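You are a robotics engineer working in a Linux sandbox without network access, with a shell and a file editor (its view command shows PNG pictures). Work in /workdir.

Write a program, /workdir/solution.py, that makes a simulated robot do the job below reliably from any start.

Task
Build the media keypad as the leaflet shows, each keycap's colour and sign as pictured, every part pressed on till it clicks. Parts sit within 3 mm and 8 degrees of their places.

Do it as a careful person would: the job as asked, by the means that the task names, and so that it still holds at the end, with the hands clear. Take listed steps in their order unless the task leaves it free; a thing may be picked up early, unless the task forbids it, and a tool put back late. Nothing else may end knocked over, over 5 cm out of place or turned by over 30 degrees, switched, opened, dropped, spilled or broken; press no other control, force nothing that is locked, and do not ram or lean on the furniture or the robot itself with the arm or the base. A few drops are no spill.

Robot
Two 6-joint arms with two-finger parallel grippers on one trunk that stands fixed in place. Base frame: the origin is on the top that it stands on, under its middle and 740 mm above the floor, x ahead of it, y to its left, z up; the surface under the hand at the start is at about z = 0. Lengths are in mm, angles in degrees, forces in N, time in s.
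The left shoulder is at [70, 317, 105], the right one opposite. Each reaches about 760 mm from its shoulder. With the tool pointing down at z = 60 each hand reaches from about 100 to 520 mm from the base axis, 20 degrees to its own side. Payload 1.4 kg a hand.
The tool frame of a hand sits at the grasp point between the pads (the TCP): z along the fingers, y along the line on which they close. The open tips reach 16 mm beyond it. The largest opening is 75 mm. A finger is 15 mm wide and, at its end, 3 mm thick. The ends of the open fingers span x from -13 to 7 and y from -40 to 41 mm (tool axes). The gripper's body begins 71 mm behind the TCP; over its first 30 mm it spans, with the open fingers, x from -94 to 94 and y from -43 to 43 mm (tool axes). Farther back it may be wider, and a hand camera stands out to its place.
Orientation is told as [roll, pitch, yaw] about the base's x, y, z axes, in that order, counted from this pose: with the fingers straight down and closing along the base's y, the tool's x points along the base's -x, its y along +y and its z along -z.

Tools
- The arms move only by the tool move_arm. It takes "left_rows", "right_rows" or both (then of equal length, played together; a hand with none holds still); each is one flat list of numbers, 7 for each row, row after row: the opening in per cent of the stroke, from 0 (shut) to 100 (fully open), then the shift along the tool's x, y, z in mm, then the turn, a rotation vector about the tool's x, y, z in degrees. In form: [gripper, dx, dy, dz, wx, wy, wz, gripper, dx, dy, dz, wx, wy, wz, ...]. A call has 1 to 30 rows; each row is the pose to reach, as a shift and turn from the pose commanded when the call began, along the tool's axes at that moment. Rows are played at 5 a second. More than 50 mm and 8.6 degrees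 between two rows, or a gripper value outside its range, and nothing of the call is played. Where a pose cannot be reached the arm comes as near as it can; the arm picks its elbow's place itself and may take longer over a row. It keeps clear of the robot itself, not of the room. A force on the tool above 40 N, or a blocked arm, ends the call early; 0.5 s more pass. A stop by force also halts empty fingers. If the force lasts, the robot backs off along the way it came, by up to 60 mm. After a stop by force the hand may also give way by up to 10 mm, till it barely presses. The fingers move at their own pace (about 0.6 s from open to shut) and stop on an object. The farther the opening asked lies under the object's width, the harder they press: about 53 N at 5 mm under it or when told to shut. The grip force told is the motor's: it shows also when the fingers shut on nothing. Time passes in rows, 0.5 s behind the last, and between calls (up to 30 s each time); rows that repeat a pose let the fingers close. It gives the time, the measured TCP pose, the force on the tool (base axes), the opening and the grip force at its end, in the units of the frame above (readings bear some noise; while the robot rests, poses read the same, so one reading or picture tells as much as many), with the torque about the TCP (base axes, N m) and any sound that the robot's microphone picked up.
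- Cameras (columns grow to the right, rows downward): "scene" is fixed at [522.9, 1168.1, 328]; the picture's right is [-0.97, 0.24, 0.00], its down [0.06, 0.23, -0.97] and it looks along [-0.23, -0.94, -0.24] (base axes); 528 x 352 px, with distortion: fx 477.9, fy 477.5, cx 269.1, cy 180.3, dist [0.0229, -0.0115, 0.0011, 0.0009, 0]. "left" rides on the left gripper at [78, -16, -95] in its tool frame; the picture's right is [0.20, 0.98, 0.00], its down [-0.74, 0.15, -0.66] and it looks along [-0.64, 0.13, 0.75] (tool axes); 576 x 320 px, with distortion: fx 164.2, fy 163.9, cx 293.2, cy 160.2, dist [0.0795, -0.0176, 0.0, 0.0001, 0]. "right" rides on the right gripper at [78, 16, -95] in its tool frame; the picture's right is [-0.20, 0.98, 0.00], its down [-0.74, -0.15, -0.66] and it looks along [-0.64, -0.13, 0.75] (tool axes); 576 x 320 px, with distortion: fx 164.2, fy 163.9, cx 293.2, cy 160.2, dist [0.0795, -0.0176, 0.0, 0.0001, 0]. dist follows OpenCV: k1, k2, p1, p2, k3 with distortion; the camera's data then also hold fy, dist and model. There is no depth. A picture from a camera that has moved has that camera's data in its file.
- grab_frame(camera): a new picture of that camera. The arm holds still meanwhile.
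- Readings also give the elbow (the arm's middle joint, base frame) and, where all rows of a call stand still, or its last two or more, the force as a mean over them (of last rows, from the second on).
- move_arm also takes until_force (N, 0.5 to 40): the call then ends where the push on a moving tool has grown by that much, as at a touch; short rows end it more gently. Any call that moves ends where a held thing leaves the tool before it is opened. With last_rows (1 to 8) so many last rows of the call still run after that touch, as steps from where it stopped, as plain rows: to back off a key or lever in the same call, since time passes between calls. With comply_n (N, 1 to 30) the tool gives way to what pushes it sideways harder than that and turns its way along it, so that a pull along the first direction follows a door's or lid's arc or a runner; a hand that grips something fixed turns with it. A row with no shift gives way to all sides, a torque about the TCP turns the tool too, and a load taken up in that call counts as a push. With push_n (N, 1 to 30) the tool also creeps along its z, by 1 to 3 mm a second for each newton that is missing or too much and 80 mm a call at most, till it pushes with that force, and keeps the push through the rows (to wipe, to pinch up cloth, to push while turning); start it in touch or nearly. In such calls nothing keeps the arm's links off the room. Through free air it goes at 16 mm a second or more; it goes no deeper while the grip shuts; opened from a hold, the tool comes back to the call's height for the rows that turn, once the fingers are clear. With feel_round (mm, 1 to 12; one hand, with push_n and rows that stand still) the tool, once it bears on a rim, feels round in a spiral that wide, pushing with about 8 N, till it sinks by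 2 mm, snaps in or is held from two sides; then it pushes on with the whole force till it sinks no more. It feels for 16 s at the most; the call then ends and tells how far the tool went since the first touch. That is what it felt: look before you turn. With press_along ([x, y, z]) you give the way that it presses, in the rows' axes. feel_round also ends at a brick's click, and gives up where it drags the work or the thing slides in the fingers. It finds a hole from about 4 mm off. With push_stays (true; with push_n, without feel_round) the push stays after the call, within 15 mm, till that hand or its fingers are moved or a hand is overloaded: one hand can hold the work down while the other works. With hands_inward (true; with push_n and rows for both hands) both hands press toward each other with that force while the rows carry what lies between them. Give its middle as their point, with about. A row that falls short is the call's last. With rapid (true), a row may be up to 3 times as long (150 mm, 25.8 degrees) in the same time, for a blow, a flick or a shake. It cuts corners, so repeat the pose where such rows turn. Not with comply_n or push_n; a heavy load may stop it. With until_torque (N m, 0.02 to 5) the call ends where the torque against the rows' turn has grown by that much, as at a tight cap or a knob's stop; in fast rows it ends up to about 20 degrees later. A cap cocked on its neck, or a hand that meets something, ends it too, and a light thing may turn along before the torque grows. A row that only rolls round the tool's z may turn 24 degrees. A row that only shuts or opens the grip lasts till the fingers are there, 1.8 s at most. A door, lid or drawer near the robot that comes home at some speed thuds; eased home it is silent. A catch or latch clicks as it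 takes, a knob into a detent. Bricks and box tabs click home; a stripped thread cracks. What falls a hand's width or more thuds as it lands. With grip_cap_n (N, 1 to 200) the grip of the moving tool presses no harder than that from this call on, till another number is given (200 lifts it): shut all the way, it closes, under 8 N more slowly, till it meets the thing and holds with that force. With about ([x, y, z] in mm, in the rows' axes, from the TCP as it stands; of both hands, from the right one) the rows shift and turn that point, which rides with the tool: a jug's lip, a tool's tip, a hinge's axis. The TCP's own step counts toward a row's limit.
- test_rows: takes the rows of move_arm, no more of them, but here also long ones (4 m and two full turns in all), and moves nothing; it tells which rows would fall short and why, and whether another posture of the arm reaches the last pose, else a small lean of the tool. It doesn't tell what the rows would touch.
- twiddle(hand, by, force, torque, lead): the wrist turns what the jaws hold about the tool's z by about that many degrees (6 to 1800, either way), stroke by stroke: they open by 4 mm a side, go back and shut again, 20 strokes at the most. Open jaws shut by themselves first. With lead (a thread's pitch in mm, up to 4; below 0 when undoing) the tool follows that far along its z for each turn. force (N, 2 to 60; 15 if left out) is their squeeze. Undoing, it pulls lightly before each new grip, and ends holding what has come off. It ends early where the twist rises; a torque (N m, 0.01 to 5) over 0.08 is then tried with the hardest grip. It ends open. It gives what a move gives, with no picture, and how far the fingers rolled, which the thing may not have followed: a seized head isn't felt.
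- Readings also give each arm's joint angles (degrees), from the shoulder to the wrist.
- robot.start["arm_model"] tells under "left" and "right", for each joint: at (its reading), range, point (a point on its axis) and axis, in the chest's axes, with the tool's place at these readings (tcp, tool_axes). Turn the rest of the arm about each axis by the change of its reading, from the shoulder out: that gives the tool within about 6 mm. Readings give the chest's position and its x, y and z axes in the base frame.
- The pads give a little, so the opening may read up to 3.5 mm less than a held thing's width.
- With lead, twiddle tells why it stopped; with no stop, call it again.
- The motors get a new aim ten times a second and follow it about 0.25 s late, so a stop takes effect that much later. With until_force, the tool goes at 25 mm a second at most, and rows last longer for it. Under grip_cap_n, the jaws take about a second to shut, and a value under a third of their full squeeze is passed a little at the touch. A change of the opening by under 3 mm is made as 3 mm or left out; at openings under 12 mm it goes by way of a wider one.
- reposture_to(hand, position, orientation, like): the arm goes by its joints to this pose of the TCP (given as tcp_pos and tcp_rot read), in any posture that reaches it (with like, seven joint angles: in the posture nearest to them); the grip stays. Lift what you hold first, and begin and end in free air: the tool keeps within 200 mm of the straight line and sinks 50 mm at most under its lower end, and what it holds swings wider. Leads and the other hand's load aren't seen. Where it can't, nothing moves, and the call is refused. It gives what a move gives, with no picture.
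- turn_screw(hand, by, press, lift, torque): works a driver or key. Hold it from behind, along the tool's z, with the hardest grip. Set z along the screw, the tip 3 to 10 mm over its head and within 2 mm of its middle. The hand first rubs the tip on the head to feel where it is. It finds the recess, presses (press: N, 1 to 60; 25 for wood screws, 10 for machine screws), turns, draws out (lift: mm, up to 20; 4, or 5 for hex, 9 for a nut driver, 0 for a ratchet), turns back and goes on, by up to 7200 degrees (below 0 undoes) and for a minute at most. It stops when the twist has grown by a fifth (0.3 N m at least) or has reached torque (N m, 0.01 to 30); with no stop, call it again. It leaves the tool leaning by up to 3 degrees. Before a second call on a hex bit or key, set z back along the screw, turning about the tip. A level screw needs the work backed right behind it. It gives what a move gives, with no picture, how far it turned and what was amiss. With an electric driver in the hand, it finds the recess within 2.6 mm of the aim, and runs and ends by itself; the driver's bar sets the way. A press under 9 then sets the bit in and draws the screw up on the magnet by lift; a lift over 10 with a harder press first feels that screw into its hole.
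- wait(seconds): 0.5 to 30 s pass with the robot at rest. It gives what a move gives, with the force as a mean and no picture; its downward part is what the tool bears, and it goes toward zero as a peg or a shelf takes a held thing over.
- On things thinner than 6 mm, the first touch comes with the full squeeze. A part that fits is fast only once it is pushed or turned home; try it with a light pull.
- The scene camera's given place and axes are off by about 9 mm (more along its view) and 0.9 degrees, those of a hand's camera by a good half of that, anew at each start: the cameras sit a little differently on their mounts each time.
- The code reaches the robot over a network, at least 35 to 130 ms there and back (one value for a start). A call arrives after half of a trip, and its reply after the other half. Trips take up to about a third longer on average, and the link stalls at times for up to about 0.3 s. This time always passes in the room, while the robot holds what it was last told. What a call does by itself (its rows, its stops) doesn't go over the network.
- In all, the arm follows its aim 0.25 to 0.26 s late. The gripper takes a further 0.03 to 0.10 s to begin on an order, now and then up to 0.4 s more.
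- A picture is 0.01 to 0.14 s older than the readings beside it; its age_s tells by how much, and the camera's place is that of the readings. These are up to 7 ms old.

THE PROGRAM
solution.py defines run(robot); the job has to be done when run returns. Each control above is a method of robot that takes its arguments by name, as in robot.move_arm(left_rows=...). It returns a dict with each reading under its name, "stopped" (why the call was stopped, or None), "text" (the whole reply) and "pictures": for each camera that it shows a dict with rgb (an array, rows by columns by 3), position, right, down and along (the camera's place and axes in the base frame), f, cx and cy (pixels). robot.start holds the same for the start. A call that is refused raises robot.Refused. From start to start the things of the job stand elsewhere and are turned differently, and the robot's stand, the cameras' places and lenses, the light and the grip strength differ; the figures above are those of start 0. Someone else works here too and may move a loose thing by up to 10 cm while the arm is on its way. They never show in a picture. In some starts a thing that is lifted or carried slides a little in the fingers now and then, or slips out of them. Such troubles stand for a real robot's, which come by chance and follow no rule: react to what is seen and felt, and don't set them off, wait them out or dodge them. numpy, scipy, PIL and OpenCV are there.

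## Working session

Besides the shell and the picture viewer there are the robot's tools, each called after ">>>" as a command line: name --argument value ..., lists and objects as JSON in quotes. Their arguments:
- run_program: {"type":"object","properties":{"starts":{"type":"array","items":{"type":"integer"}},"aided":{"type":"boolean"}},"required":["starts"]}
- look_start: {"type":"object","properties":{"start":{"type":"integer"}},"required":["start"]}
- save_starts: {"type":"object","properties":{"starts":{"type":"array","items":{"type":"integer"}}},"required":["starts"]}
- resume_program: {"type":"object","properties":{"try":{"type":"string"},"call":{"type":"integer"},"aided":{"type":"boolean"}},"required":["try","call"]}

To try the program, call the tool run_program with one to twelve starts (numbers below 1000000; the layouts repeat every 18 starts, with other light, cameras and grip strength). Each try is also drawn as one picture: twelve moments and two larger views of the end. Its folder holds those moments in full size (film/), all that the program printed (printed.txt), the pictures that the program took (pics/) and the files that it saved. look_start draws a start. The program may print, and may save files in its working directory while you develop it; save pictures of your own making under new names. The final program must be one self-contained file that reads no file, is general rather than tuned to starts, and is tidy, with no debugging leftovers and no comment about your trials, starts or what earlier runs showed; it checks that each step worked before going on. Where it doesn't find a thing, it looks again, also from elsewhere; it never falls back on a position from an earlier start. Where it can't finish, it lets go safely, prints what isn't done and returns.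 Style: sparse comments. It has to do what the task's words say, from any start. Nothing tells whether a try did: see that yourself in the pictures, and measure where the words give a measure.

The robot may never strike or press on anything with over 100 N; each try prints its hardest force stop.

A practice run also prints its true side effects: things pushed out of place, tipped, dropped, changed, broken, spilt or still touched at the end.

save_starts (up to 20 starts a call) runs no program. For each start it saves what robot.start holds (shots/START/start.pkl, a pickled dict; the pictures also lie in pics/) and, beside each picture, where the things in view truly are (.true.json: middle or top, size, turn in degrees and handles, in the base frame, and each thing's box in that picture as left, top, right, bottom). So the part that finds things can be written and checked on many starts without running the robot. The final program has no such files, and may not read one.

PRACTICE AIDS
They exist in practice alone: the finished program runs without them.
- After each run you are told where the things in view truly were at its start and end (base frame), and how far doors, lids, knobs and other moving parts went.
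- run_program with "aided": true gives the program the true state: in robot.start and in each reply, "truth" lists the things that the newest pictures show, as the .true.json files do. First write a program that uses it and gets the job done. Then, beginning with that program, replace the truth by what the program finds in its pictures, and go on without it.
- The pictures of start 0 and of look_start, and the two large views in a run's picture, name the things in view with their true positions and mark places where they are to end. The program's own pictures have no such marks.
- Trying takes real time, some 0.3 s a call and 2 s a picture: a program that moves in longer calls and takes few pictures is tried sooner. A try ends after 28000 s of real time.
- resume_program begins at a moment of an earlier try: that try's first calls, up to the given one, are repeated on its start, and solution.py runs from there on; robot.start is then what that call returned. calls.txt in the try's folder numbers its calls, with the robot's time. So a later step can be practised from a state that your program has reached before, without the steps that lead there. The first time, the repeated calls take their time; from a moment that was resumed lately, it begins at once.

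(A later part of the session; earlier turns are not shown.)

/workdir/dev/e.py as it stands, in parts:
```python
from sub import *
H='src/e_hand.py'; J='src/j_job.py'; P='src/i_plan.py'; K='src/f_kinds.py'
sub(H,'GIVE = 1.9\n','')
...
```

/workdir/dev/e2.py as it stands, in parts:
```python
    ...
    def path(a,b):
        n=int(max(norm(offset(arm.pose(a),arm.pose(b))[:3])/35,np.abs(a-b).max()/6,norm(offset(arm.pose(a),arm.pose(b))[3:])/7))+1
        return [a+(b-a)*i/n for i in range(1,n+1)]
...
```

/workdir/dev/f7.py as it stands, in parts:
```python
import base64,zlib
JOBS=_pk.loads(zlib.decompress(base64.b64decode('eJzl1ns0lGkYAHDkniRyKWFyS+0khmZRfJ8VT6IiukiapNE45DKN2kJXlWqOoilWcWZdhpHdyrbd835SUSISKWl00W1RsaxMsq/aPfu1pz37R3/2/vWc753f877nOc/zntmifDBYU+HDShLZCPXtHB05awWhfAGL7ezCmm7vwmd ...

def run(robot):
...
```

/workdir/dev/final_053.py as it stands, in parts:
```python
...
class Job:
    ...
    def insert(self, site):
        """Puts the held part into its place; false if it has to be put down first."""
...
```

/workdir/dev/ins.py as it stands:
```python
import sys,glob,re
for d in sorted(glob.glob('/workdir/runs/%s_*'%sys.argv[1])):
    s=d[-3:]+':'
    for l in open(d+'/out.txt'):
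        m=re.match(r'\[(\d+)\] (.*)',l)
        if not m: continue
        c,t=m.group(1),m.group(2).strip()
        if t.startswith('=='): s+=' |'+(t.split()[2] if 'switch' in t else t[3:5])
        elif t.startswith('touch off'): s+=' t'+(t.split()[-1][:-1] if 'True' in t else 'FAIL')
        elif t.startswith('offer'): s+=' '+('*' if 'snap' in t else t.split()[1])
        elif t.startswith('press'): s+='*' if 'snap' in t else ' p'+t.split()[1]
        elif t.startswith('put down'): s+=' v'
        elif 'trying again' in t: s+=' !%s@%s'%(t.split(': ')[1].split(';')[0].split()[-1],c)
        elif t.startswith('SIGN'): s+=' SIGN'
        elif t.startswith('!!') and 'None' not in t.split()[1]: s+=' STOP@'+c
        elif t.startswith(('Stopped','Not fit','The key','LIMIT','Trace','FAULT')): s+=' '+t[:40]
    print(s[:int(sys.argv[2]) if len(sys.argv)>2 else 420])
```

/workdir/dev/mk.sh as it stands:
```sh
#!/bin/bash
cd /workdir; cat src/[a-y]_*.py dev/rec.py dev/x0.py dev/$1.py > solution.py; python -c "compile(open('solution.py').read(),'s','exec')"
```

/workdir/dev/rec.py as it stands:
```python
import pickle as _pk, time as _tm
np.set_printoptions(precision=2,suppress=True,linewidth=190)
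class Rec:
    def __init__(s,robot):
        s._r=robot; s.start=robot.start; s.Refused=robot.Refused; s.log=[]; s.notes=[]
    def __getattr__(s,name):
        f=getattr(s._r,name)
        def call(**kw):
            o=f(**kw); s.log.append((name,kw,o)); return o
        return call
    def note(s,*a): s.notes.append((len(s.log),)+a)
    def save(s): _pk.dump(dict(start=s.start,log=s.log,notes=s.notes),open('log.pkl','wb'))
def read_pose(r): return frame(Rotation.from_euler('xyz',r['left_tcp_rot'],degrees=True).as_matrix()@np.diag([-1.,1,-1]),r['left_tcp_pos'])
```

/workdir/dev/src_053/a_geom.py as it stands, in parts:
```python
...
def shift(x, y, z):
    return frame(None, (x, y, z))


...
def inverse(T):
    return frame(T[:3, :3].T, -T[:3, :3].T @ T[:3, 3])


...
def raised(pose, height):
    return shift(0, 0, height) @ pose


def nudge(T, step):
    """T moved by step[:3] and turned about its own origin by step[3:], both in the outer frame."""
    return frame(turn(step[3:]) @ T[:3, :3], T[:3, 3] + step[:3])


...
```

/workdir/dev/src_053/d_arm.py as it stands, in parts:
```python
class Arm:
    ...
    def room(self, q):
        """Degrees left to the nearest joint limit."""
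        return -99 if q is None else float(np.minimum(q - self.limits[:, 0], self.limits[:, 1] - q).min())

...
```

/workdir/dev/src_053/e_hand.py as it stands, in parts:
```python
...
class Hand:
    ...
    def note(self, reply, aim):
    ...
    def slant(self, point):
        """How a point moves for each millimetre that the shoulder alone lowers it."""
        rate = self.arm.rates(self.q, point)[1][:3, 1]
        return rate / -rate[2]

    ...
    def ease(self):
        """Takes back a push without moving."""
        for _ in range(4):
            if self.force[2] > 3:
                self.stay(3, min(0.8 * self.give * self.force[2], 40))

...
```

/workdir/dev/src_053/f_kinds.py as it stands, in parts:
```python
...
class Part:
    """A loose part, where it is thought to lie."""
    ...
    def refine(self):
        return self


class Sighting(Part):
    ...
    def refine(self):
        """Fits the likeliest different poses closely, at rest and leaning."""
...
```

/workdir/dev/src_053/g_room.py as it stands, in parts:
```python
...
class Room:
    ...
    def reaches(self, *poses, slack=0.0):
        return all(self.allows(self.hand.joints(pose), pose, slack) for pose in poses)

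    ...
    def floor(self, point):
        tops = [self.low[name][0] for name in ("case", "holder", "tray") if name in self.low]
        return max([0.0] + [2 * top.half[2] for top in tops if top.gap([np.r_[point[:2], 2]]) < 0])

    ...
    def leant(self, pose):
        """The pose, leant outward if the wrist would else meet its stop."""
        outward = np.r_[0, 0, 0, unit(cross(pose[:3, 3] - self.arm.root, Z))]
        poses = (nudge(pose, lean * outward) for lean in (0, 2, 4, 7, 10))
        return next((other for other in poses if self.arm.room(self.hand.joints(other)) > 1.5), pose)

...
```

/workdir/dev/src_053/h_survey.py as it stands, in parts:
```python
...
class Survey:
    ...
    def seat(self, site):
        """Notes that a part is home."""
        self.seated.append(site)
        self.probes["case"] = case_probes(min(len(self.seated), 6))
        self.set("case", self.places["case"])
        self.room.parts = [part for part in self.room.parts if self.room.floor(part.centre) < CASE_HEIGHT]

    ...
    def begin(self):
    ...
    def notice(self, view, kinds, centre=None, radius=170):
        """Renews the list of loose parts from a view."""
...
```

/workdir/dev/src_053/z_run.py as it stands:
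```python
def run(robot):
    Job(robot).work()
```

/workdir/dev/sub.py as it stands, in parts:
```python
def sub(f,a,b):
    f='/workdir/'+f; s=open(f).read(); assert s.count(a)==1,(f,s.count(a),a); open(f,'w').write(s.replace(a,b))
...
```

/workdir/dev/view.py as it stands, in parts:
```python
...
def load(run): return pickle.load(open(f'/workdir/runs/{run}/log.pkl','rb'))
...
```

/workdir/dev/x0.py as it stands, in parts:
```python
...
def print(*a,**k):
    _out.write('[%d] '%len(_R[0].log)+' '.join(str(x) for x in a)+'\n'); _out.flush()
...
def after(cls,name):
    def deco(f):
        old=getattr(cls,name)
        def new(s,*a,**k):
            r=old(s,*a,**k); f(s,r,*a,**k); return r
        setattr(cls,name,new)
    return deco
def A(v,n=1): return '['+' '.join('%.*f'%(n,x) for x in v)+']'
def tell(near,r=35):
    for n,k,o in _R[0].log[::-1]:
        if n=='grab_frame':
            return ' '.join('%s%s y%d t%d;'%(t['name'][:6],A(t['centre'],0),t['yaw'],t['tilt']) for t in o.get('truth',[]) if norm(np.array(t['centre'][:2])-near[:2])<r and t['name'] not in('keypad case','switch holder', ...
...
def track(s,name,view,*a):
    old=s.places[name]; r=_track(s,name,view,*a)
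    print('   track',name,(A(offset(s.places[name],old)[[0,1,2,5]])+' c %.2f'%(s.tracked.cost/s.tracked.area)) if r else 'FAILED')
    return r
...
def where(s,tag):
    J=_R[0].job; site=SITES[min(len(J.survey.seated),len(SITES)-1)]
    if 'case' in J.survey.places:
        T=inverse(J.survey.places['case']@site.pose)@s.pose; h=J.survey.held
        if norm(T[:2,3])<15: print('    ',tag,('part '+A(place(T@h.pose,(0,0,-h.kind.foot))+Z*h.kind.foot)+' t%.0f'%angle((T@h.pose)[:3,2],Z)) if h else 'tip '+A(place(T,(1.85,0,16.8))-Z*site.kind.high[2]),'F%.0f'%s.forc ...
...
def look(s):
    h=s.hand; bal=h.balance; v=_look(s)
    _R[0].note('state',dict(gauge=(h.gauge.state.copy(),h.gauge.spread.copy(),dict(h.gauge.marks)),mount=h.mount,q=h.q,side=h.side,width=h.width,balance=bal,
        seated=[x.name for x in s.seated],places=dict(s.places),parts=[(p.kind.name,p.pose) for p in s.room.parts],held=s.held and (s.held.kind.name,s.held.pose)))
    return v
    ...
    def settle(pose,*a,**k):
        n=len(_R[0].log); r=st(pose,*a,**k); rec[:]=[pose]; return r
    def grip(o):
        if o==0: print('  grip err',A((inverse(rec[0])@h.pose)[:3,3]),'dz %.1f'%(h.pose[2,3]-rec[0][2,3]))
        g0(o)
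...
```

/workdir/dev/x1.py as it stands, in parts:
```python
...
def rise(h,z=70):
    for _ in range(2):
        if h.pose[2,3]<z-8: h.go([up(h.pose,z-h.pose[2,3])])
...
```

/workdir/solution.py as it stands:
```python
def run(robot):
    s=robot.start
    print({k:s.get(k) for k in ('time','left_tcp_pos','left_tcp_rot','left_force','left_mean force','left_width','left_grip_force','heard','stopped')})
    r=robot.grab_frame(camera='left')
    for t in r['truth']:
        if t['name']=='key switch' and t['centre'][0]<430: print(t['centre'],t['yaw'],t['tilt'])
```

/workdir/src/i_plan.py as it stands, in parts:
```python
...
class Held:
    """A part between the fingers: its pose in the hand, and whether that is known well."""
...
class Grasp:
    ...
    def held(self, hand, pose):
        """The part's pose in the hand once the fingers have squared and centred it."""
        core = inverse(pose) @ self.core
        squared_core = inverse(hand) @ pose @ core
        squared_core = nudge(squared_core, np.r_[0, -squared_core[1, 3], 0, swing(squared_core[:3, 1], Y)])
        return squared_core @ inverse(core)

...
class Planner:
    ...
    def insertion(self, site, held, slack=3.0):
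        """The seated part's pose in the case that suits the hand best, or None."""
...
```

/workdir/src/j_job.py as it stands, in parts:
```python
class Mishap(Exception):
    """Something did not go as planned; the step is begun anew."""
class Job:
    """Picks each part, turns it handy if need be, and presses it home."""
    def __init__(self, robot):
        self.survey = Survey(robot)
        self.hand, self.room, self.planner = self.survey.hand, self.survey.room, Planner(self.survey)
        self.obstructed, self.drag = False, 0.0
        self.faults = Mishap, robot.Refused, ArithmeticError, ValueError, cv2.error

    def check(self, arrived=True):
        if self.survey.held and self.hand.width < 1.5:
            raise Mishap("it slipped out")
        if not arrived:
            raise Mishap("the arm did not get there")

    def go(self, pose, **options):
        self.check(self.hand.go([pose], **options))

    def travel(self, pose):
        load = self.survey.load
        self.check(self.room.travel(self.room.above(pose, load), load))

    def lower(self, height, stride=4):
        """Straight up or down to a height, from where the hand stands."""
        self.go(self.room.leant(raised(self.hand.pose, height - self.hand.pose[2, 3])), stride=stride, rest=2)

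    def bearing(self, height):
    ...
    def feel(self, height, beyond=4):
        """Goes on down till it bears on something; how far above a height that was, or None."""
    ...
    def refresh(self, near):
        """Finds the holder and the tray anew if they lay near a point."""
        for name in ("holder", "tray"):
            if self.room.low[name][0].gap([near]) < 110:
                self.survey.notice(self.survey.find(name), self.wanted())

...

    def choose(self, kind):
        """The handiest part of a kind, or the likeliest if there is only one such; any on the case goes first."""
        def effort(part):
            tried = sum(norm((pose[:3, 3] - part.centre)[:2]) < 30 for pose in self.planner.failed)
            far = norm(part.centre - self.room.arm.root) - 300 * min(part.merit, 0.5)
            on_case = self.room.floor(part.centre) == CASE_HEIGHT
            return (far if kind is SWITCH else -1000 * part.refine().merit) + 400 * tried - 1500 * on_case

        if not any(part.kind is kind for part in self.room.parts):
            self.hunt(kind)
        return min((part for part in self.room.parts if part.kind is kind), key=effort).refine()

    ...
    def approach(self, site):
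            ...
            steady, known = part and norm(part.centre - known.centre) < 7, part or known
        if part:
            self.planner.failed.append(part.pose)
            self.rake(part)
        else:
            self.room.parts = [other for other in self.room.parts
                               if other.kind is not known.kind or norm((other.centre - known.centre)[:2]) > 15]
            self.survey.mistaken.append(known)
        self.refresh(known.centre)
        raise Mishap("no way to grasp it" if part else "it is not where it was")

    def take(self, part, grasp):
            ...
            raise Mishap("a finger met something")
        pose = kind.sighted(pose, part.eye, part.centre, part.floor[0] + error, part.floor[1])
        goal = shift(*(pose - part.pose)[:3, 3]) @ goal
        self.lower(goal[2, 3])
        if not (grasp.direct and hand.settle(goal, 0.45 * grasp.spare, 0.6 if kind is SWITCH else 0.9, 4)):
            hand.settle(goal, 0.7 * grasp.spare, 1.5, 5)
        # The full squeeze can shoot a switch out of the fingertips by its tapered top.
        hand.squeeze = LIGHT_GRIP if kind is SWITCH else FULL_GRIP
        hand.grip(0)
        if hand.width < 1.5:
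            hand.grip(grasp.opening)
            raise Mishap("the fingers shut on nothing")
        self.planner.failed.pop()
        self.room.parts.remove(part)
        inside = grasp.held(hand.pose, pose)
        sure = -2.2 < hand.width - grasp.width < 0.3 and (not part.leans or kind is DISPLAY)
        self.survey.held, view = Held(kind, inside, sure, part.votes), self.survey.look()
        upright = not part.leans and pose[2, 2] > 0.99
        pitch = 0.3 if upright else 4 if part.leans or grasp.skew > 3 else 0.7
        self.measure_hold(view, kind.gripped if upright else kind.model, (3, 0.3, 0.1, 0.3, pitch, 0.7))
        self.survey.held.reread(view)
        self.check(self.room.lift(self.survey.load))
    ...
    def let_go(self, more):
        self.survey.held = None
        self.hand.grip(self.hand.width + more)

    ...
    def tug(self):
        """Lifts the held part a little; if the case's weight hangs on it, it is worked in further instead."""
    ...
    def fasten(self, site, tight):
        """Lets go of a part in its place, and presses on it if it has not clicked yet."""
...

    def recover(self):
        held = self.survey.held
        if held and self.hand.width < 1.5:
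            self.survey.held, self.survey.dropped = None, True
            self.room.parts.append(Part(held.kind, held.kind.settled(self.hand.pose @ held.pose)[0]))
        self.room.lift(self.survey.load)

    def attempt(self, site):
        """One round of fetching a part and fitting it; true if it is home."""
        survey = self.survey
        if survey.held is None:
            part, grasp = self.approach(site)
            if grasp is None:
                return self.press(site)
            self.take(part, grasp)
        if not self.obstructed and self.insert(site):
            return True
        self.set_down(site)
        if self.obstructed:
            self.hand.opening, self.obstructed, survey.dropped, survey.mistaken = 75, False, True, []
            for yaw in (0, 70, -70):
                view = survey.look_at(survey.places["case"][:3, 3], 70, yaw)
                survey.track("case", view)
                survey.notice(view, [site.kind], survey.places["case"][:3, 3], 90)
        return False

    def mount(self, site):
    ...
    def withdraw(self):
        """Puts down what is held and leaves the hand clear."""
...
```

```bash
cd /workdir && cp dev/final_053.py solution.py && cat > dev/t131.py <<'E'
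import sys; sys.path.insert(0,'/workdir/dev')
import view as V, glob, numpy as np
from scipy.spatial.transform import Rotation
np.set_printoptions(precision=1,suppress=True,linewidth=170)
out=[]
for d in sorted(glob.glob('/workdir/runs/052_*')+glob.glob('/workdir/runs/044_*')+glob.glob('/workdir/runs/042_*')):
    run=d.split('/')[-1]; L=V.load(run)['log']
    M=[(i+1,k,o) for i,(n,k,o) in enumerate(L) if n=='move_arm']
    for j in range(2,len(M)-2):
        a,b,c,e=M[j-1],M[j],M[j+1],M[j+2]
        if 13.5<a[2]['left_width']<15.5 and 25.5<b[2]['left_width']<28 and e[1]['left_rows'][0]==0:
            R=Rotation.from_euler('xyz',b[2]['left_tcp_rot'],degrees=True).as_matrix()@np.diag([-1.,1,-1])
            cmd=R@np.array(c[1]['left_rows'][-6:-3]); got=np.array(c[2]['left_tcp_pos'])-b[2]['left_tcp_pos']
            out.append((got[2],run,c[0],cmd,got,len(c[1]['left_rows'])//7,b[2]['left_force'][2],c[2]['left_force'][2],e[2]['left_width']))
out.sort(key=lambda o:o[0])
for o in out[:10]+out[-3:]: print(*o[1:])
print(len(out),np.mean([o[0] for o in out]),np.std([o[0] for o in out]))
E
python dev/t131.py
```

```text
042_start271 203 [ 0.   0.  22.6] [-4.   0.  10.8] 6 1.8 -0.9 0.0
044_start296 300 [ 0.7 -0.  21.3] [-5.7  0.3 11.2] 6 0.4 -1.1 0.0
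052_start315 244 [ 0.2  0.1 22.4] [-4.  -0.2 11.3] 6 1.3 -1.2 0.0
044_start295 56 [-0.3  0.1 17.8] [-2.7 -0.5 11.8] 5 -0.2 -1.6 0.0
052_start320 124 [ 2.4  0.3 22.6] [-5.2 -0.1 11.9] 6 0.7 -0.3 0.0
042_start271 269 [ 1.6 -0.3 24.4] [-4.3  1.  12.1] 6 0.9 -1.2 0.0
044_start269 140 [ 3.4  0.5 23.2] [-0.7 -0.8 12.1] 6 1.8 -0.5 0.0
044_start296 244 [ 0.6 -0.  22.2] [-2.8  0.3 12.2] 6 -0.5 -0.9 0.0
044_start291 81 [ 0.1 -0.  19.9] [-1.5  0.  13.1] 5 -0.8 -0.4 0.0
044_start292 273 [ 1.5 -0.1 26.1] [-2.4 -0.2 13.1] 6 0.8 -0.6 0.0
042_start270 423 [ 1.1 -0.  24.6] [-0.5  0.5 21.4] 6 -0.3 -0.1 0.0
052_start317 238 [ 2.2  0.7 33.7] [ 1.8  0.3 21.6] 6 3.5 -1.7 0.0
044_start294 210 [ 2.7 -0.3 26.6] [ 2.6 -0.5 22. ] 6 -0.9 -1.3 0.0
143 16.63006993006993 2.379987511427391
```

```bash
cd /workdir && python - <<'E'
import sys; sys.path.insert(0,'dev')
from sub import sub
f='src/j_job.py'
sub(f,'''        """Straight up or down to a height, from where the hand stands."""
        self.go(self.room.leant(raised(self.hand.pose, height - self.hand.pose[2, 3])), stride=stride, rest=2)
''','''        """Straight up or down to a height; a hand that has borne on something may need more than one go to rise."""
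        start = self.hand.pose
        for _ in range(3):
            self.go(self.room.leant(raised(start, height - start[2, 3])), stride=stride, rest=2)
            if height < start[2, 3] or self.hand.pose[2, 3] > height - 3.5:
                break
''')
sub(f,'''        self.obstructed, self.drag = False, 0.0
''','''        self.obstructed, self.askew, self.drag = False, False, 0.0
''')
sub(f,'''        hand.grip(0)
        hand.settle(shift(*hand.slant(top) * -4) @ raised(pose, 1.5), 1.2, 1.8)
''','''        hand.grip(0)
        if hand.width > 1.5:
            self.let_go(24)
            return False
        hand.settle(shift(*hand.slant(top) * -4) @ raised(pose, 1.5), 1.2, 1.8)
''')
sub(f,'''        self.refresh(known.centre)
        raise Mishap(''','''        self.askew = self.on_case(known) or not any(other.kind is site.kind for other in self.room.parts)
        self.refresh(known.centre)
        raise Mishap(''')
sub(f,'''            on_case = self.room.floor(part.centre) == CASE_HEIGHT
            return (far if kind is SWITCH else -1000 * part.refine().merit) + 400 * tried - 1500 * on_case
''','''            return (far if kind is SWITCH else -1000 * part.refine().merit) + 400 * tried - 1500 * self.on_case(part)
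''')
sub(f,'''    def choose(self, kind):
''','''    def on_case(self, part):
        return self.room.floor(part.centre) == CASE_HEIGHT

    def choose(self, kind):
''')
sub(f,'''    def recover(self):
''','''    def grope(self, site):
        """Pinches whatever lies over a switch's hole, for one askew in it is hard to make out; true if it holds any."""
        hand, hold = self.hand, shift(1.85, 0, 16) @ DOWN
        seat, hand.opening = self.planner.insertion(site, hold), 38
        if seat is None:
            return False
        self.travel(self.survey.places["case"] @ seat @ inverse(hold))
        self.survey.track("case", self.survey.look())
        pose = self.survey.places["case"] @ seat @ inverse(hold)
        hand.settle(raised(pose, 20), 1.2, 2)
        self.lower(pose[2, 3] - 3.2 * hand.give)
        if self.feel(pose[2, 3]) is not None:
            self.lower(hand.pose[2, 3] + 3)
        hand.squeeze = LIGHT_GRIP
        hand.grip(0)
        self.survey.held = Held(SWITCH, hold, sure=False) if hand.width > 1.5 else None
        return self.survey.held is not None

    def recover(self):
''')
sub(f,'''        survey = self.survey
        if survey.held is None:
''','''        survey = self.survey
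        askew, self.askew = self.askew and site.kind is SWITCH, False
        if askew and self.grope(site) and self.tug():
            self.fasten(site, tight=True)
            return True
        if survey.held is None:
''')
sub(f,'''                survey.notice(view, [site.kind], survey.places["case"][:3, 3], 90)
''','''                survey.notice(view, [site.kind], survey.places["case"][:3, 3], 90)
            self.askew = not any(map(self.on_case, self.room.parts))
''')
E
cat >> dev/x0.py <<'E'
@after(Job,'grope')
def _(s,r,site): print('  GROPE',r,'w %.1f'%s.hand.width,tell((s.survey.places['case']@site.pose)[:3,3],45)); where(s,'groped')
E
cat > dev/f9.py <<'E'
_rng=np.random.default_rng(); _done=set()
SITES[6:]=[]
_offer=Job.offer
def offer(s,site,pose,again):
    if site.name not in _done and site.name[-1] in PICK:
        _done.add(site.name); h=s.hand
        for _ in range(20):
            d=np.r_[_rng.normal(0,3,2),_rng.uniform(4,14),_rng.normal(0,14,2),_rng.normal(0,15)]
            tip=h.pose@s.survey.held.pose; goal=nudge(tip,d)@inverse(s.survey.held.pose)
            if s.room.reaches(goal): break
        print('DROP',A(d)); h.go([raised(h.pose,8),goal],stride=10); h.grip(h.width+14); h.grip(0) if 0 else None
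        h.go([raised(h.pose,22)],stride=10); h.grip(0); s.check()
    return _offer(s,site,pose,again)
Job.offer=offer; PICK=str(_rng.choice(['1246','2356','1356','2456']))
def work(job): job.work()
E
awk 'length>120' src/*.py; sed -n 1,25p dev/view.py | cut -c1-160
```

```text
import sys,pickle,cv2,numpy as np
def load(run): return pickle.load(open(f'/workdir/runs/{run}/log.pkl','rb'))
def sheet(ims,cols,path='/workdir/dev/v.png'):
    h=max(i.shape[0] for i in ims); w=max(i.shape[1] for i in ims)
    ims=[cv2.copyMakeBorder(i,0,h-i.shape[0],0,w-i.shape[1],0) for i in ims]
    while len(ims)%cols: ims.append(np.zeros_like(ims[0]))
    g=np.vstack([np.hstack(ims[i:i+cols]) for i in range(0,len(ims),cols)])
    cv2.imwrite(path,np.ascontiguousarray(g[:,:,::-1]))
def lab(im,t):
    im=np.ascontiguousarray(im).copy(); cv2.putText(im,str(t),(3,14),0,0.5,(255,0,255),1); return im
def zoom(im,x,y,w,h,k):
    return cv2.warpAffine(im,np.array([[k,0,-(x-w/2)*k],[0,k,-(y-h/2)*k]],float),(int(w*k),int(h*k)),flags=cv2.INTER_CUBIC)
if __name__=='__main__':
    L=load(sys.argv[1])['log']
    idx=[int(a) for a in sys.argv[2:]] or range(len(L))
    sheet([lab(L[i]['pic']['rgb'][::-1,::-1],f"{i} {L[i]['tag']}") for i in idx],3)
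def proj(pic,P):
    P=np.atleast_2d(P)-pic['position']; z=P@pic['along']; x=P@pic['right']/z; y=P@pic['down']/z
    k1,k2,p1,p2,k3=pic['dist']; r=x*x+y*y; m=1+k1*r+k2*r*r
    return np.c_[pic['cx']+pic['f']*(x*m+2*p1*x*y+p2*(r+2*x*x)),pic['cy']+pic['fy']*(y*m+p1*(r+2*y*y)+2*p2*x*y)]
def pics(run):
    return [(i+1,o['pictures']['left']['rgb']) for i,(n,k,o) in enumerate(load(run)['log']) if n=='grab_frame' and 'left' in o['pictures']]
def crops(run,calls,cols=4,w=110,h=90,k=4,dy=0,dx=0):
    P=dict(pics(run)); sheet([lab(zoom(np.ascontiguousarray(P[c][::-1,::-1]),283+dx,185+dy,w,h,k),c) for c in calls],cols)
```

>>> save_starts --starts '[335]'

```text
shots/335: start.pkl, pics/000_scene.true.json, pics/000_right.true.json, pics/000_left.true.json
```

```bash
cd /workdir && python - <<'E'
import sys; sys.path.insert(0,'dev')
from sub import sub
sub('src/j_job.py','False, False, 0.0','False, False, -1.2')
import pickle,zlib,base64
st=pickle.load(open('shots/335/start.pkl','rb')); st['pictures'].pop('right',None); st.pop('truth',None)
open('dev/f10.py','w').write('import base64,zlib\nST=_pk.loads(zlib.decompress(base64.b64decode(%r)))\n'%base64.b64encode(zlib.compress(pickle.dumps(st))).decode()+'''
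def run(robot):
    t=robot.start['time']; robot=_R[0]=Rec(robot); robot.start=ST
    try:
        J=robot.job=Job(robot); S=J.survey; h=S.hand
        h.note(robot.wait(seconds=0.5),h.q); h.go([raised(h.pose,30)]); h.grip(75)
        S.begin(); S.seat(SITES[0])
        if t<152:
            old=J.attempt
            def first(site):
                J.attempt=old; S.dropped=True; S.room.parts.append(Part(SWITCH,S.places['case']@site.pose)); raise Mishap('test')
            J.attempt=first
        for site in SITES[1:3]: J.mount(site)
        J.withdraw()
    except BaseException:
        import traceback; print(traceback.format_exc()[-900:])
    robot.save()
''')
E
dev/mk.sh f10; sed -n 140,176p src/h_survey.py | grep -n "def seat" -A8; grep -n "def seat" -A8 src/h_survey.py
```

```text
78:    def seat(self, site):
79-        """Notes that a part is home."""
80-        self.seated.append(site)
81-        self.probes["case"] = case_probes(min(len(self.seated), 6))
82-        self.set("case", self.places["case"])
83-        self.room.parts = [part for part in self.room.parts if self.room.floor(part.centre) < CASE_HEIGHT]
84-
85-    def guesses(self, name):
86-        if name in self.places:
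```

>>> resume_program --try "054_start335" --call 89 --aided true

```text
start 335: the program ran to its end; ended at 273 s after 51 calls; force stops 0; side effects: kp switch4 is still touched; picture: runs/062_start335/film.png
truly, at the start (base frame, mm): keypad case middle [386.0, 308.0, 14.0], turned -94.0 degrees; key switch middle [639.0, 525.0, 8.0], turned 156.0 degrees; key switch middle [620.0, 458.0, 8.0], turned -77.0 degrees; key switch middle [577.0, 414.0, 8.0], turned 1.0 degrees; key switch middle [517.0, 585.0, 8.0], turned 158.0 degrees; key switch middle [447.0, 515.0, 8.0], turned 81.0 degrees; key switch middle [467.0, 403.0, 8.0], turned -44.0 degrees; blue keycap middle [184.0, 231.0, 9.0], turned -131.0 degrees; green keycap middle [252.0, 235.0, 9.0], turned -131.0 degrees; purple keycap middle [153.0, 194.0, 9.0], turned -131.0 degrees; yellow keycap middle [189.0, 163.0, 9.0], turned -131.0 degrees; red keycap middle [216.0, 267.0, 9.0], turned -131.0 degrees; white keycap middle [220.0, 199.0, 9.0], turned -131.0 degrees; display module middle [402.0, 456.0, 6.0], turned -60.0 degrees; copper knob middle [138.0, 141.0, 12.0], turned -131.0 degrees; switch holder middle [530.0, 502.0, 6.0], turned -135.0 degrees
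truly, at the end (base frame, mm): keypad case middle [385.0, 308.0, 14.0], turned -93.0 degrees; key switch middle [639.0, 525.0, 8.0], turned 156.0 degrees; key switch middle [620.0, 458.0, 8.0], turned -77.0 degrees; key switch middle [577.0, 414.0, 8.0], turned 1.0 degrees; key switch middle [517.0, 585.0, 8.0], turned 158.0 degrees; key switch middle [406.0, 330.0, 23.0], turned 150.0 degrees; key switch middle [407.0, 349.0, 19.0], turned -3.0 degrees; blue keycap middle [184.0, 231.0, 9.0], turned -131.0 degrees; green keycap middle [252.0, 235.0, 9.0], turned -131.0 degrees; purple keycap middle [153.0, 194.0, 9.0], turned -131.0 degrees; yellow keycap middle [189.0, 163.0, 9.0], turned -131.0 degrees; red keycap middle [216.0, 267.0, 9.0], turned -131.0 degrees; white keycap middle [220.0, 199.0, 9.0], turned -131.0 degrees; display module middle [402.0, 456.0, 6.0], turned -60.0 degrees; copper knob middle [138.0, 141.0, 12.0], turned -131.0 degrees; switch holder middle [530.0, 502.0, 6.0], turned -135.0 degrees
```

```bash
cd /workdir && cut -c1-230 runs/062_start335/out.txt | tail -32
```

```text
[36]    track case [1.8 -1.2 2.1 0.2] c 0.10
[36]   examine None key sw[407 331 22] y136 t89; key sw[407 349 19] y-3 t0;
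[38]    track case [-0.4 0.5 -1.9 0.0] c 0.06
[38]   examine None key sw[407 331 22] y136 t89; key sw[407 349 19] y-3 t0;
[40]    track case [0.6 0.4 0.6 0.0] c 0.06
[40]   examine None key sw[407 331 22] y136 t89; key sw[407 349 19] y-3 t0;
[42]    track case [-0.6 -0.0 -0.1 -0.1] c 0.05
[42]   examine None key sw[407 331 22] y136 t89; key sw[407 349 19] y-3 t0;
[44] found holder [508 512 -132]
[44] switch 2: it is not where it was; trying again
[46]    track case [0.0 -0.9 -0.1 0.0] c 0.05
[48]      settled tip [0.2 -0.6 8.9] F2
[49]   feel 1.1 F7
[51]   GROPE True w 15.7 key sw[407 331 22] y136 t89; key sw[407 349 19] y-3 t0;
[51]                 ~~~~~~^^^^^^^^
  File "solution.py", line 2237, in mount
    if self.attempt(site):
       ~~~~~~~~~~~~^^^^^^
  File "solution.py", line 2213, in attempt
    if askew and self.grope(site) and self.tug():
                 ~~~~~~~~~~^^^^^^
  File "solution.py", line 2298, in new
    r=old(s,*a,**k); f(s,r,*a,**k); return r
                     ~^^^^^^^^^^^^
  File "solution.py", line 2403, in _
    def _(s,r,site): print('  GROPE',r,'w %.1f'%s.hand.width,tell((s.survey.places['case']@site.pose)[:3,3],45)); where(s,'groped')
                                                                                                                  ~~~~~^^^^^^^^^^^^
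  File "solution.py", line 2354, in where
    T=inverse(J.survey.places['case']@site.pose)@s.pose; h=J.survey.held
                                                 ^^^^^^
AttributeError: 'Job' object has no attribute 'pose'
```

```bash
cd /workdir && sed -i "s/where(s,'groped')/where(s.hand,'groped')/" dev/x0.py && dev/mk.sh f10
```

```text
(no output)
```

>>> resume_program --try "054_start335" --call 89 --aided true

```text
start 335: the program ran to its end; ended at 579 s after 252 calls; force stops 0; side effects: none; picture: runs/063_start335/film.png
truly, at the start (base frame, mm): keypad case middle [386.0, 308.0, 14.0], turned -94.0 degrees; key switch middle [639.0, 525.0, 8.0], turned 156.0 degrees; key switch middle [620.0, 458.0, 8.0], turned -77.0 degrees; key switch middle [577.0, 414.0, 8.0], turned 1.0 degrees; key switch middle [517.0, 585.0, 8.0], turned 158.0 degrees; key switch middle [447.0, 515.0, 8.0], turned 81.0 degrees; key switch middle [467.0, 403.0, 8.0], turned -44.0 degrees; blue keycap middle [184.0, 231.0, 9.0], turned -131.0 degrees; green keycap middle [252.0, 235.0, 9.0], turned -131.0 degrees; purple keycap middle [153.0, 194.0, 9.0], turned -131.0 degrees; yellow keycap middle [189.0, 163.0, 9.0], turned -131.0 degrees; red keycap middle [216.0, 267.0, 9.0], turned -131.0 degrees; white keycap middle [220.0, 199.0, 9.0], turned -131.0 degrees; display module middle [402.0, 456.0, 6.0], turned -60.0 degrees; copper knob middle [138.0, 141.0, 12.0], turned -131.0 degrees; switch holder middle [530.0, 502.0, 6.0], turned -135.0 degrees
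truly, at the end (base frame, mm): keypad case middle [386.0, 308.0, 14.0], turned -94.0 degrees; key switch middle [639.0, 525.0, 8.0], turned 156.0 degrees; key switch middle [620.0, 458.0, 8.0], turned -77.0 degrees; key switch middle [405.0, 311.0, 19.0], turned -4.0 degrees; key switch middle [517.0, 585.0, 8.0], turned 158.0 degrees; key switch middle [406.0, 330.0, 19.0], turned 176.0 degrees; key switch middle [407.0, 349.0, 19.0], turned -4.0 degrees; blue keycap middle [184.0, 231.0, 9.0], turned -131.0 degrees; green keycap middle [252.0, 235.0, 9.0], turned -131.0 degrees; purple keycap middle [153.0, 194.0, 9.0], turned -131.0 degrees; yellow keycap middle [189.0, 163.0, 9.0], turned -131.0 degrees; red keycap middle [216.0, 267.0, 9.0], turned -131.0 degrees; white keycap middle [220.0, 199.0, 9.0], turned -131.0 degrees; display module middle [402.0, 456.0, 6.0], turned -60.0 degrees; copper knob middle [138.0, 141.0, 12.0], turned -131.0 degrees; switch holder middle [530.0, 502.0, 6.0], turned -135.0 degrees
```

>>> resume_program --try "054_start335" --call 90 --aided true

```text
start 335: the program ran to its end; ended at 541 s after 233 calls; force stops 0; side effects: none; picture: runs/064_start335/film.png
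truly, at the start (base frame, mm): keypad case middle [386.0, 308.0, 14.0], turned -94.0 degrees; key switch middle [639.0, 525.0, 8.0], turned 156.0 degrees; key switch middle [620.0, 458.0, 8.0], turned -77.0 degrees; key switch middle [577.0, 414.0, 8.0], turned 1.0 degrees; key switch middle [517.0, 585.0, 8.0], turned 158.0 degrees; key switch middle [447.0, 515.0, 8.0], turned 81.0 degrees; key switch middle [467.0, 403.0, 8.0], turned -44.0 degrees; blue keycap middle [184.0, 231.0, 9.0], turned -131.0 degrees; green keycap middle [252.0, 235.0, 9.0], turned -131.0 degrees; purple keycap middle [153.0, 194.0, 9.0], turned -131.0 degrees; yellow keycap middle [189.0, 163.0, 9.0], turned -131.0 degrees; red keycap middle [216.0, 267.0, 9.0], turned -131.0 degrees; white keycap middle [220.0, 199.0, 9.0], turned -131.0 degrees; display module middle [402.0, 456.0, 6.0], turned -60.0 degrees; copper knob middle [138.0, 141.0, 12.0], turned -131.0 degrees; switch holder middle [530.0, 502.0, 6.0], turned -135.0 degrees
truly, at the end (base frame, mm): keypad case middle [385.0, 308.0, 14.0], turned -93.0 degrees; key switch middle [639.0, 525.0, 8.0], turned 156.0 degrees; key switch middle [620.0, 458.0, 8.0], turned -77.0 degrees; key switch middle [577.0, 414.0, 8.0], turned 1.0 degrees; key switch middle [405.0, 311.0, 19.0], turned -93.0 degrees; key switch middle [406.0, 330.0, 19.0], turned 177.0 degrees; key switch middle [407.0, 349.0, 19.0], turned -3.0 degrees; blue keycap middle [184.0, 231.0, 9.0], turned -131.0 degrees; green keycap middle [252.0, 235.0, 9.0], turned -131.0 degrees; purple keycap middle [153.0, 194.0, 9.0], turned -131.0 degrees; yellow keycap middle [189.0, 163.0, 9.0], turned -131.0 degrees; red keycap middle [216.0, 267.0, 9.0],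 turned -131.0 degrees; white keycap middle [220.0, 199.0, 9.0], turned -131.0 degrees; display module middle [402.0, 456.0, 6.0], turned -60.0 degrees; copper knob middle [138.0, 141.0, 12.0], turned -131.0 degrees; switch holder middle [530.0, 502.0, 6.0], turned -135.0 degrees
```

```bash
cd /workdir && for r in 063 064; do python dev/ins.py $r 900; grep -A22 GROPE runs/${r}_start335/out.txt | cut -c1-200 | head -30; done
```

```text
335: |2 !test@22 !was@32 v tFAIL !way@98 v v v t-0.1 1.5* |3 t-0.8 1.6*
[40]   GROPE False w 0.0 key sw[406 331 21] y160 t85; key sw[407 349 19] y-3 t0;
[40]      groped tip [0.6 3.1 7.5] F2
[45]   examine [563.4 427.5 8.2] y92 t0 m0.82 fl(0, False) lean0 moved 0.3 key sw[577 414 8] y1 t0;
[45]   grasp c9.7 p-28 sk14 o28 cov36 drop 3.6 r517
[49]   feel 2.2 F5
[54]   grip err [0.6 -2.2 0.8] dz -0.4
[56]    hold step [-0.9 0.1 -0.4] [0.2 0.2 -0.6] at [-3.5 0.0 12.2] w 14.8 sure True
[57]   put down at [305 506] tilt hand 27 part 1
[62]   feel -0.2 F4
[68]   examine [306.1 505.2 8.1] y98 t0 m0.69 fl(0, False) lean0 moved 1.0 key sw[325 494 8] y-172 t0;
[68]   grasp c0.4 p0 sk0 o25 cov28 drop 5.6 r322
[72]   feel 0.6 F7
[75]   grip err [0.0 0.8 -0.6] dz 0.6
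[77]    hold step [-0.1 0.3 -0.0] [0.0 0.2 -0.2] at [1.4 0.2 16.1] w 14.6 sure True
[80]    track case [0.7 -0.4 0.6 -0.2] c 0.05
[80]    hold step [0.2 -0.3 0.0] [-0.2 0.1 0.6] at [1.6 -0.1 16.1] w 14.6 sure True
[85]      unsettled part [-0.0 -11.1 15.2] t2 F5
[89]      unsettled part [0.9 -10.0 16.0] t1 F6
[90]   touch off False [0.0 0.0 0.0]
[93]    track case [-1.0 0.5 0.6 0.1] c 0.04
[93]    hold step [0.2 -0.4 0.0] [-0.2 0.1 0.3] at [1.6 -0.1 16.1] w 14.6 sure True
[98]      unsettled part [1.8 -12.2 12.0] t1 F4
[98] switch 2: something on the case is in the way; trying again
335: |2 v !way@63 v STOP@85 !out@85 !was@93 v v t-1.2 1.1* |3 t-0.9 5.4 0.5*
[84]   GROPE True w 5.9 key sw[407 329 21] y-119 t101; key sw[407 349 19] y-3 t0;
[84]      groped part [1.9 1.0 16.1] t1 F2
[85]    !! stopped in row 1 (left hand): the held thing left the tool; the commanded pose is now the measured one None F [0.3 -0.5 1.7] w 0.0
[85] switch 2: it slipped out; trying again
[89]    track case [-0.7 -0.5 0.2 0.1] c 0.04
[89]   examine None key sw[407 329 22] y-134 t98; key sw[407 349 19] y-3 t0;
[91]    track case [0.7 0.7 0.8 -0.1] c 0.05
[91]   examine None key sw[407 329 22] y-134 t98; key sw[407 349 19] y-3 t0;
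[93]    track case [-0.8 0.2 -1.2 -0.0] c 0.05
[93]   examine None key sw[407 329 22] y-134 t98; key sw[407 349 19] y-3 t0;
[93] switch 2: it is not where it was; trying again
[95]    track case [1.1 -0.4 0.4 -0.0] c 0.05
[97]      settled tip [0.5 -0.9 8.4] F1
[98]   feel 1.0 F5
[100]   GROPE True w 17.6 key sw[407 329 22] y-134 t98; key sw[407 349 19] y-3 t0;
[100]      groped part [0.9 -0.8 7.5] t0 F1
[101]   TUG False
[101]   put down at [306 472] tilt hand 0 part 0
[105]   feel 6.8 F9
[112]   examine [312.1 470.7 8.3] y-34 t79 m0.65 fl(0, False) lean0 moved 6.4 key sw[329 463 8] y54 t79;
[116]   examine [308.9 470.3 7.8] y-32 t78 m0.67 fl(0, False) lean0 moved 3.3 key sw[329 463 8] y54 t79;
[116]   grasp c8.0 p34 sk0 o25 cov28 drop 3.0 r299
[120]   feel 1.6 F12
[125]   grip err [0.4 0.5 0.6] dz -0.7
[127]    hold step [0.0 0.1 -0.0] [-0.0 1.1 0.0] at [4.3 -0.0 13.0] w 14.8 sure True
[128]   put down at [306 472] tilt hand 34 part 9
[132]   feel 3.8 F4
[139]   examine [304.3 472.2 8.2] y34 t0 m0.72 fl(0, False) lean0 moved 1.4 key sw[323 464 8] y120 t0;
[139]   grasp c0.3 p0 sk0 o25 cov28 drop 5.7 r300
[144]   feel 0.2 F5
```

```bash
cd /workdir && for r in 063 064; do grep -B5 -m1 GROPE runs/${r}_start335/out.txt | cut -c1-200; done; grep -A8 GROPE runs/063_start335/out.txt | tail -9 | cut -c1-200; cat dev/calls.py; python dev/calls.py 063_start335 33 40;  python dev/calls.py 064_start335 77 84
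```

```text
[32]   examine None key sw[406 331 21] y160 t85; key sw[407 349 19] y-3 t0;
[32] switch 2: it is not where it was; trying again
[34]    track case [-0.0 -0.8 -1.4 0.1] c 0.05
[37]      settled tip [-0.0 -0.1 8.5] F-1
[38]   feel 2.1 F7
[40]   GROPE False w 0.0 key sw[406 331 21] y160 t85; key sw[407 349 19] y-3 t0;
[74]    track case [0.2 -0.6 0.4 -0.2] c 0.04
[76]    track case [-0.2 0.5 -0.1 -0.1] c 0.06
[79]    track case [0.5 -0.8 -0.7 0.1] c 0.05
[81]      settled tip [0.7 -0.1 7.8] F0
[82]   feel 1.2 F6
[84]   GROPE True w 5.9 key sw[407 329 21] y-119 t101; key sw[407 349 19] y-3 t0;
[40]   GROPE False w 0.0 key sw[406 331 21] y160 t85; key sw[407 349 19] y-3 t0;
[40]      groped tip [0.6 3.1 7.5] F2
[45]   examine [563.4 427.5 8.2] y92 t0 m0.82 fl(0, False) lean0 moved 0.3 key sw[577 414 8] y1 t0;
[45]   grasp c9.7 p-28 sk14 o28 cov36 drop 3.6 r517
[49]   feel 2.2 F5
[54]   grip err [0.6 -2.2 0.8] dz -0.4
[56]    hold step [-0.9 0.1 -0.4] [0.2 0.2 -0.6] at [-3.5 0.0 12.2] w 14.8 sure True
[57]   put down at [305 506] tilt hand 27 part 1
[62]   feel -0.2 F4
import sys; import view as V, numpy as np
np.set_printoptions(precision=1,suppress=True,linewidth=200)
L=V.load(sys.argv[1])['log']
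for c in range(int(sys.argv[2]),int(sys.argv[3])+1):
    n,k,o=L[c-1]
    if n!='move_arm': print(c,n); continue
    r=np.array(k['left_rows']).reshape(-1,7)
    print(c,len(r),r[-1],{a:b for a,b in k.items() if a!='left_rows'} or '','pos',o['left_tcp_pos'],'q',np.array(o['left_joint angles'])[[0,1,3,4,5,6]],'F',o.get('left_mean force') or o['left_force'],o.get('stopped') or '',o.get('heard') or '')
33 22 [  50.7   19.9   23.7    7.4   -4.2   10.2 -132.6] {'grip_cap_n': 200} pos [415.3, 338.6, 72.7] q [-14.3  17.   97.4  61.   87.3  76.5] F [-1.6, -0.3, -1.3]  
34 grab_frame
35 3 [50.7 -0.7 10.7 20.6 -1.5 -0.4 -0.3] {'grip_cap_n': 200} pos [407.9, 337.9, 56.4] q [-14.5  17.1 101.1  58.3  87.5  76.5] F [1.1, 0.5, 0.2]  
36 1 [50.7  0.3 -4.9 -1.5  0.8  0.1 -0.5] {'grip_cap_n': 200} pos [409.0, 336.8, 54.7] q [-14.3  17.4 101.1  58.1  87.5  77.3] F [-1.8, -0.7, 0.5]  
37 1 [50.7 -0.2 -1.5 -3.3  1.   0.3  1. ] {'grip_cap_n': 200} pos [410.0, 337.9, 55.2] q [-14.4  17.3 101.1  57.8  87.3  76.8] F [-1.0, -1.3, -1.0]  
38 9 [50.7 -0.   5.8 29.8 -1.   0.2 -0. ] {'grip_cap_n': 200} pos [411.3, 338.3, 37.3] q [-14.4  18.4 103.9  53.4  87.3  76.8] F [0.28, 0.63, 6.62]  
39 3 [ 50.7  -0.1  -5.8 -24.    1.4  -0.3   0.1] {'grip_cap_n': 200} pos [409.9, 337.9, 42.8] q [-14.5  18.2 102.7  55.4  87.2  76.8] F [0.37, -0.05, -0.94]  
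40 5 [ 0.   0.7  2.4  5.  -0.8  0.1 -0.1] {'grip_cap_n': 25} pos [413.1, 336.6, 54.6] q [-14.4  16.9 101.8  56.2  86.7  76.5] F [-0.27, -0.09, 1.69]  
77 24 [  50.7   35.4   44.    24.1   -3.4   11.3 -155.5] {'grip_cap_n': 25} pos [409.8, 338.6, 71.6] q [-14.2  16.1  98.7  60.8  88.1  75.8] F [-1.2, 0.4, -0.8]  
78 1 [50.7  0.   0.   0.   0.   0.   0. ] {'grip_cap_n': 25} pos [409.8, 338.5, 71.6] q [-14.2  16.1  98.7  60.8  88.   75.9] F [-1.73, -0.31, -0.55]  
79 grab_frame
80 2 [50.7  5.   3.  17.6 -0.4  0.4 -0.5] {'grip_cap_n': 25} pos [410.1, 336.1, 59.1] q [-13.9  16.7 100.9  58.2  87.8  77.1] F [0.1, 0.0, 0.2]  
81 1 [50.7 -0.9 -0.  -0.7  0.6 -0.   0.1] {'grip_cap_n': 25} pos [409.8, 335.4, 55.4] q [-14.   16.7 101.8  57.2  87.5  77. ] F [1.2, -0.6, 0.3]  
82 9 [50.7 -0.6  3.5 27.7 -0.6  0.1 -0. ] {'grip_cap_n': 25} pos [409.8, 335.6, 37.2] q [-14.   17.9 104.5  53.3  87.5  77. ] F [0.06, 0.77, 5.95]  
83 3 [ 50.7  -0.2  -5.9 -23.8   1.4  -0.3   0.1] {'grip_cap_n': 25} pos [409.8, 335.9, 42.7] q [-14.   17.8 103.3  54.9  87.5  77. ] F [-0.27, -0.15, -1.5]  
84 5 [ 0.  -1.2  2.9  5.  -0.8 -0.1 -0.1] {'grip_cap_n': 25} pos [410.8, 334.5, 53.0] q [-14.   16.7 102.5  56.1  87.1  76.8] F [-0.6, 0.01, 1.61]  
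```

```bash
cd /workdir && python - <<'E'
import sys; sys.path.insert(0,'dev')
from sub import sub
sub('src/j_job.py','''        if self.feel(pose[2, 3]) is not None:
            self.lower(hand.pose[2, 3] + 3)
''','''        self.feel(pose[2, 3])
        hand.ease()
''')
E
dev/mk.sh f9
```

```text
(no output)
```

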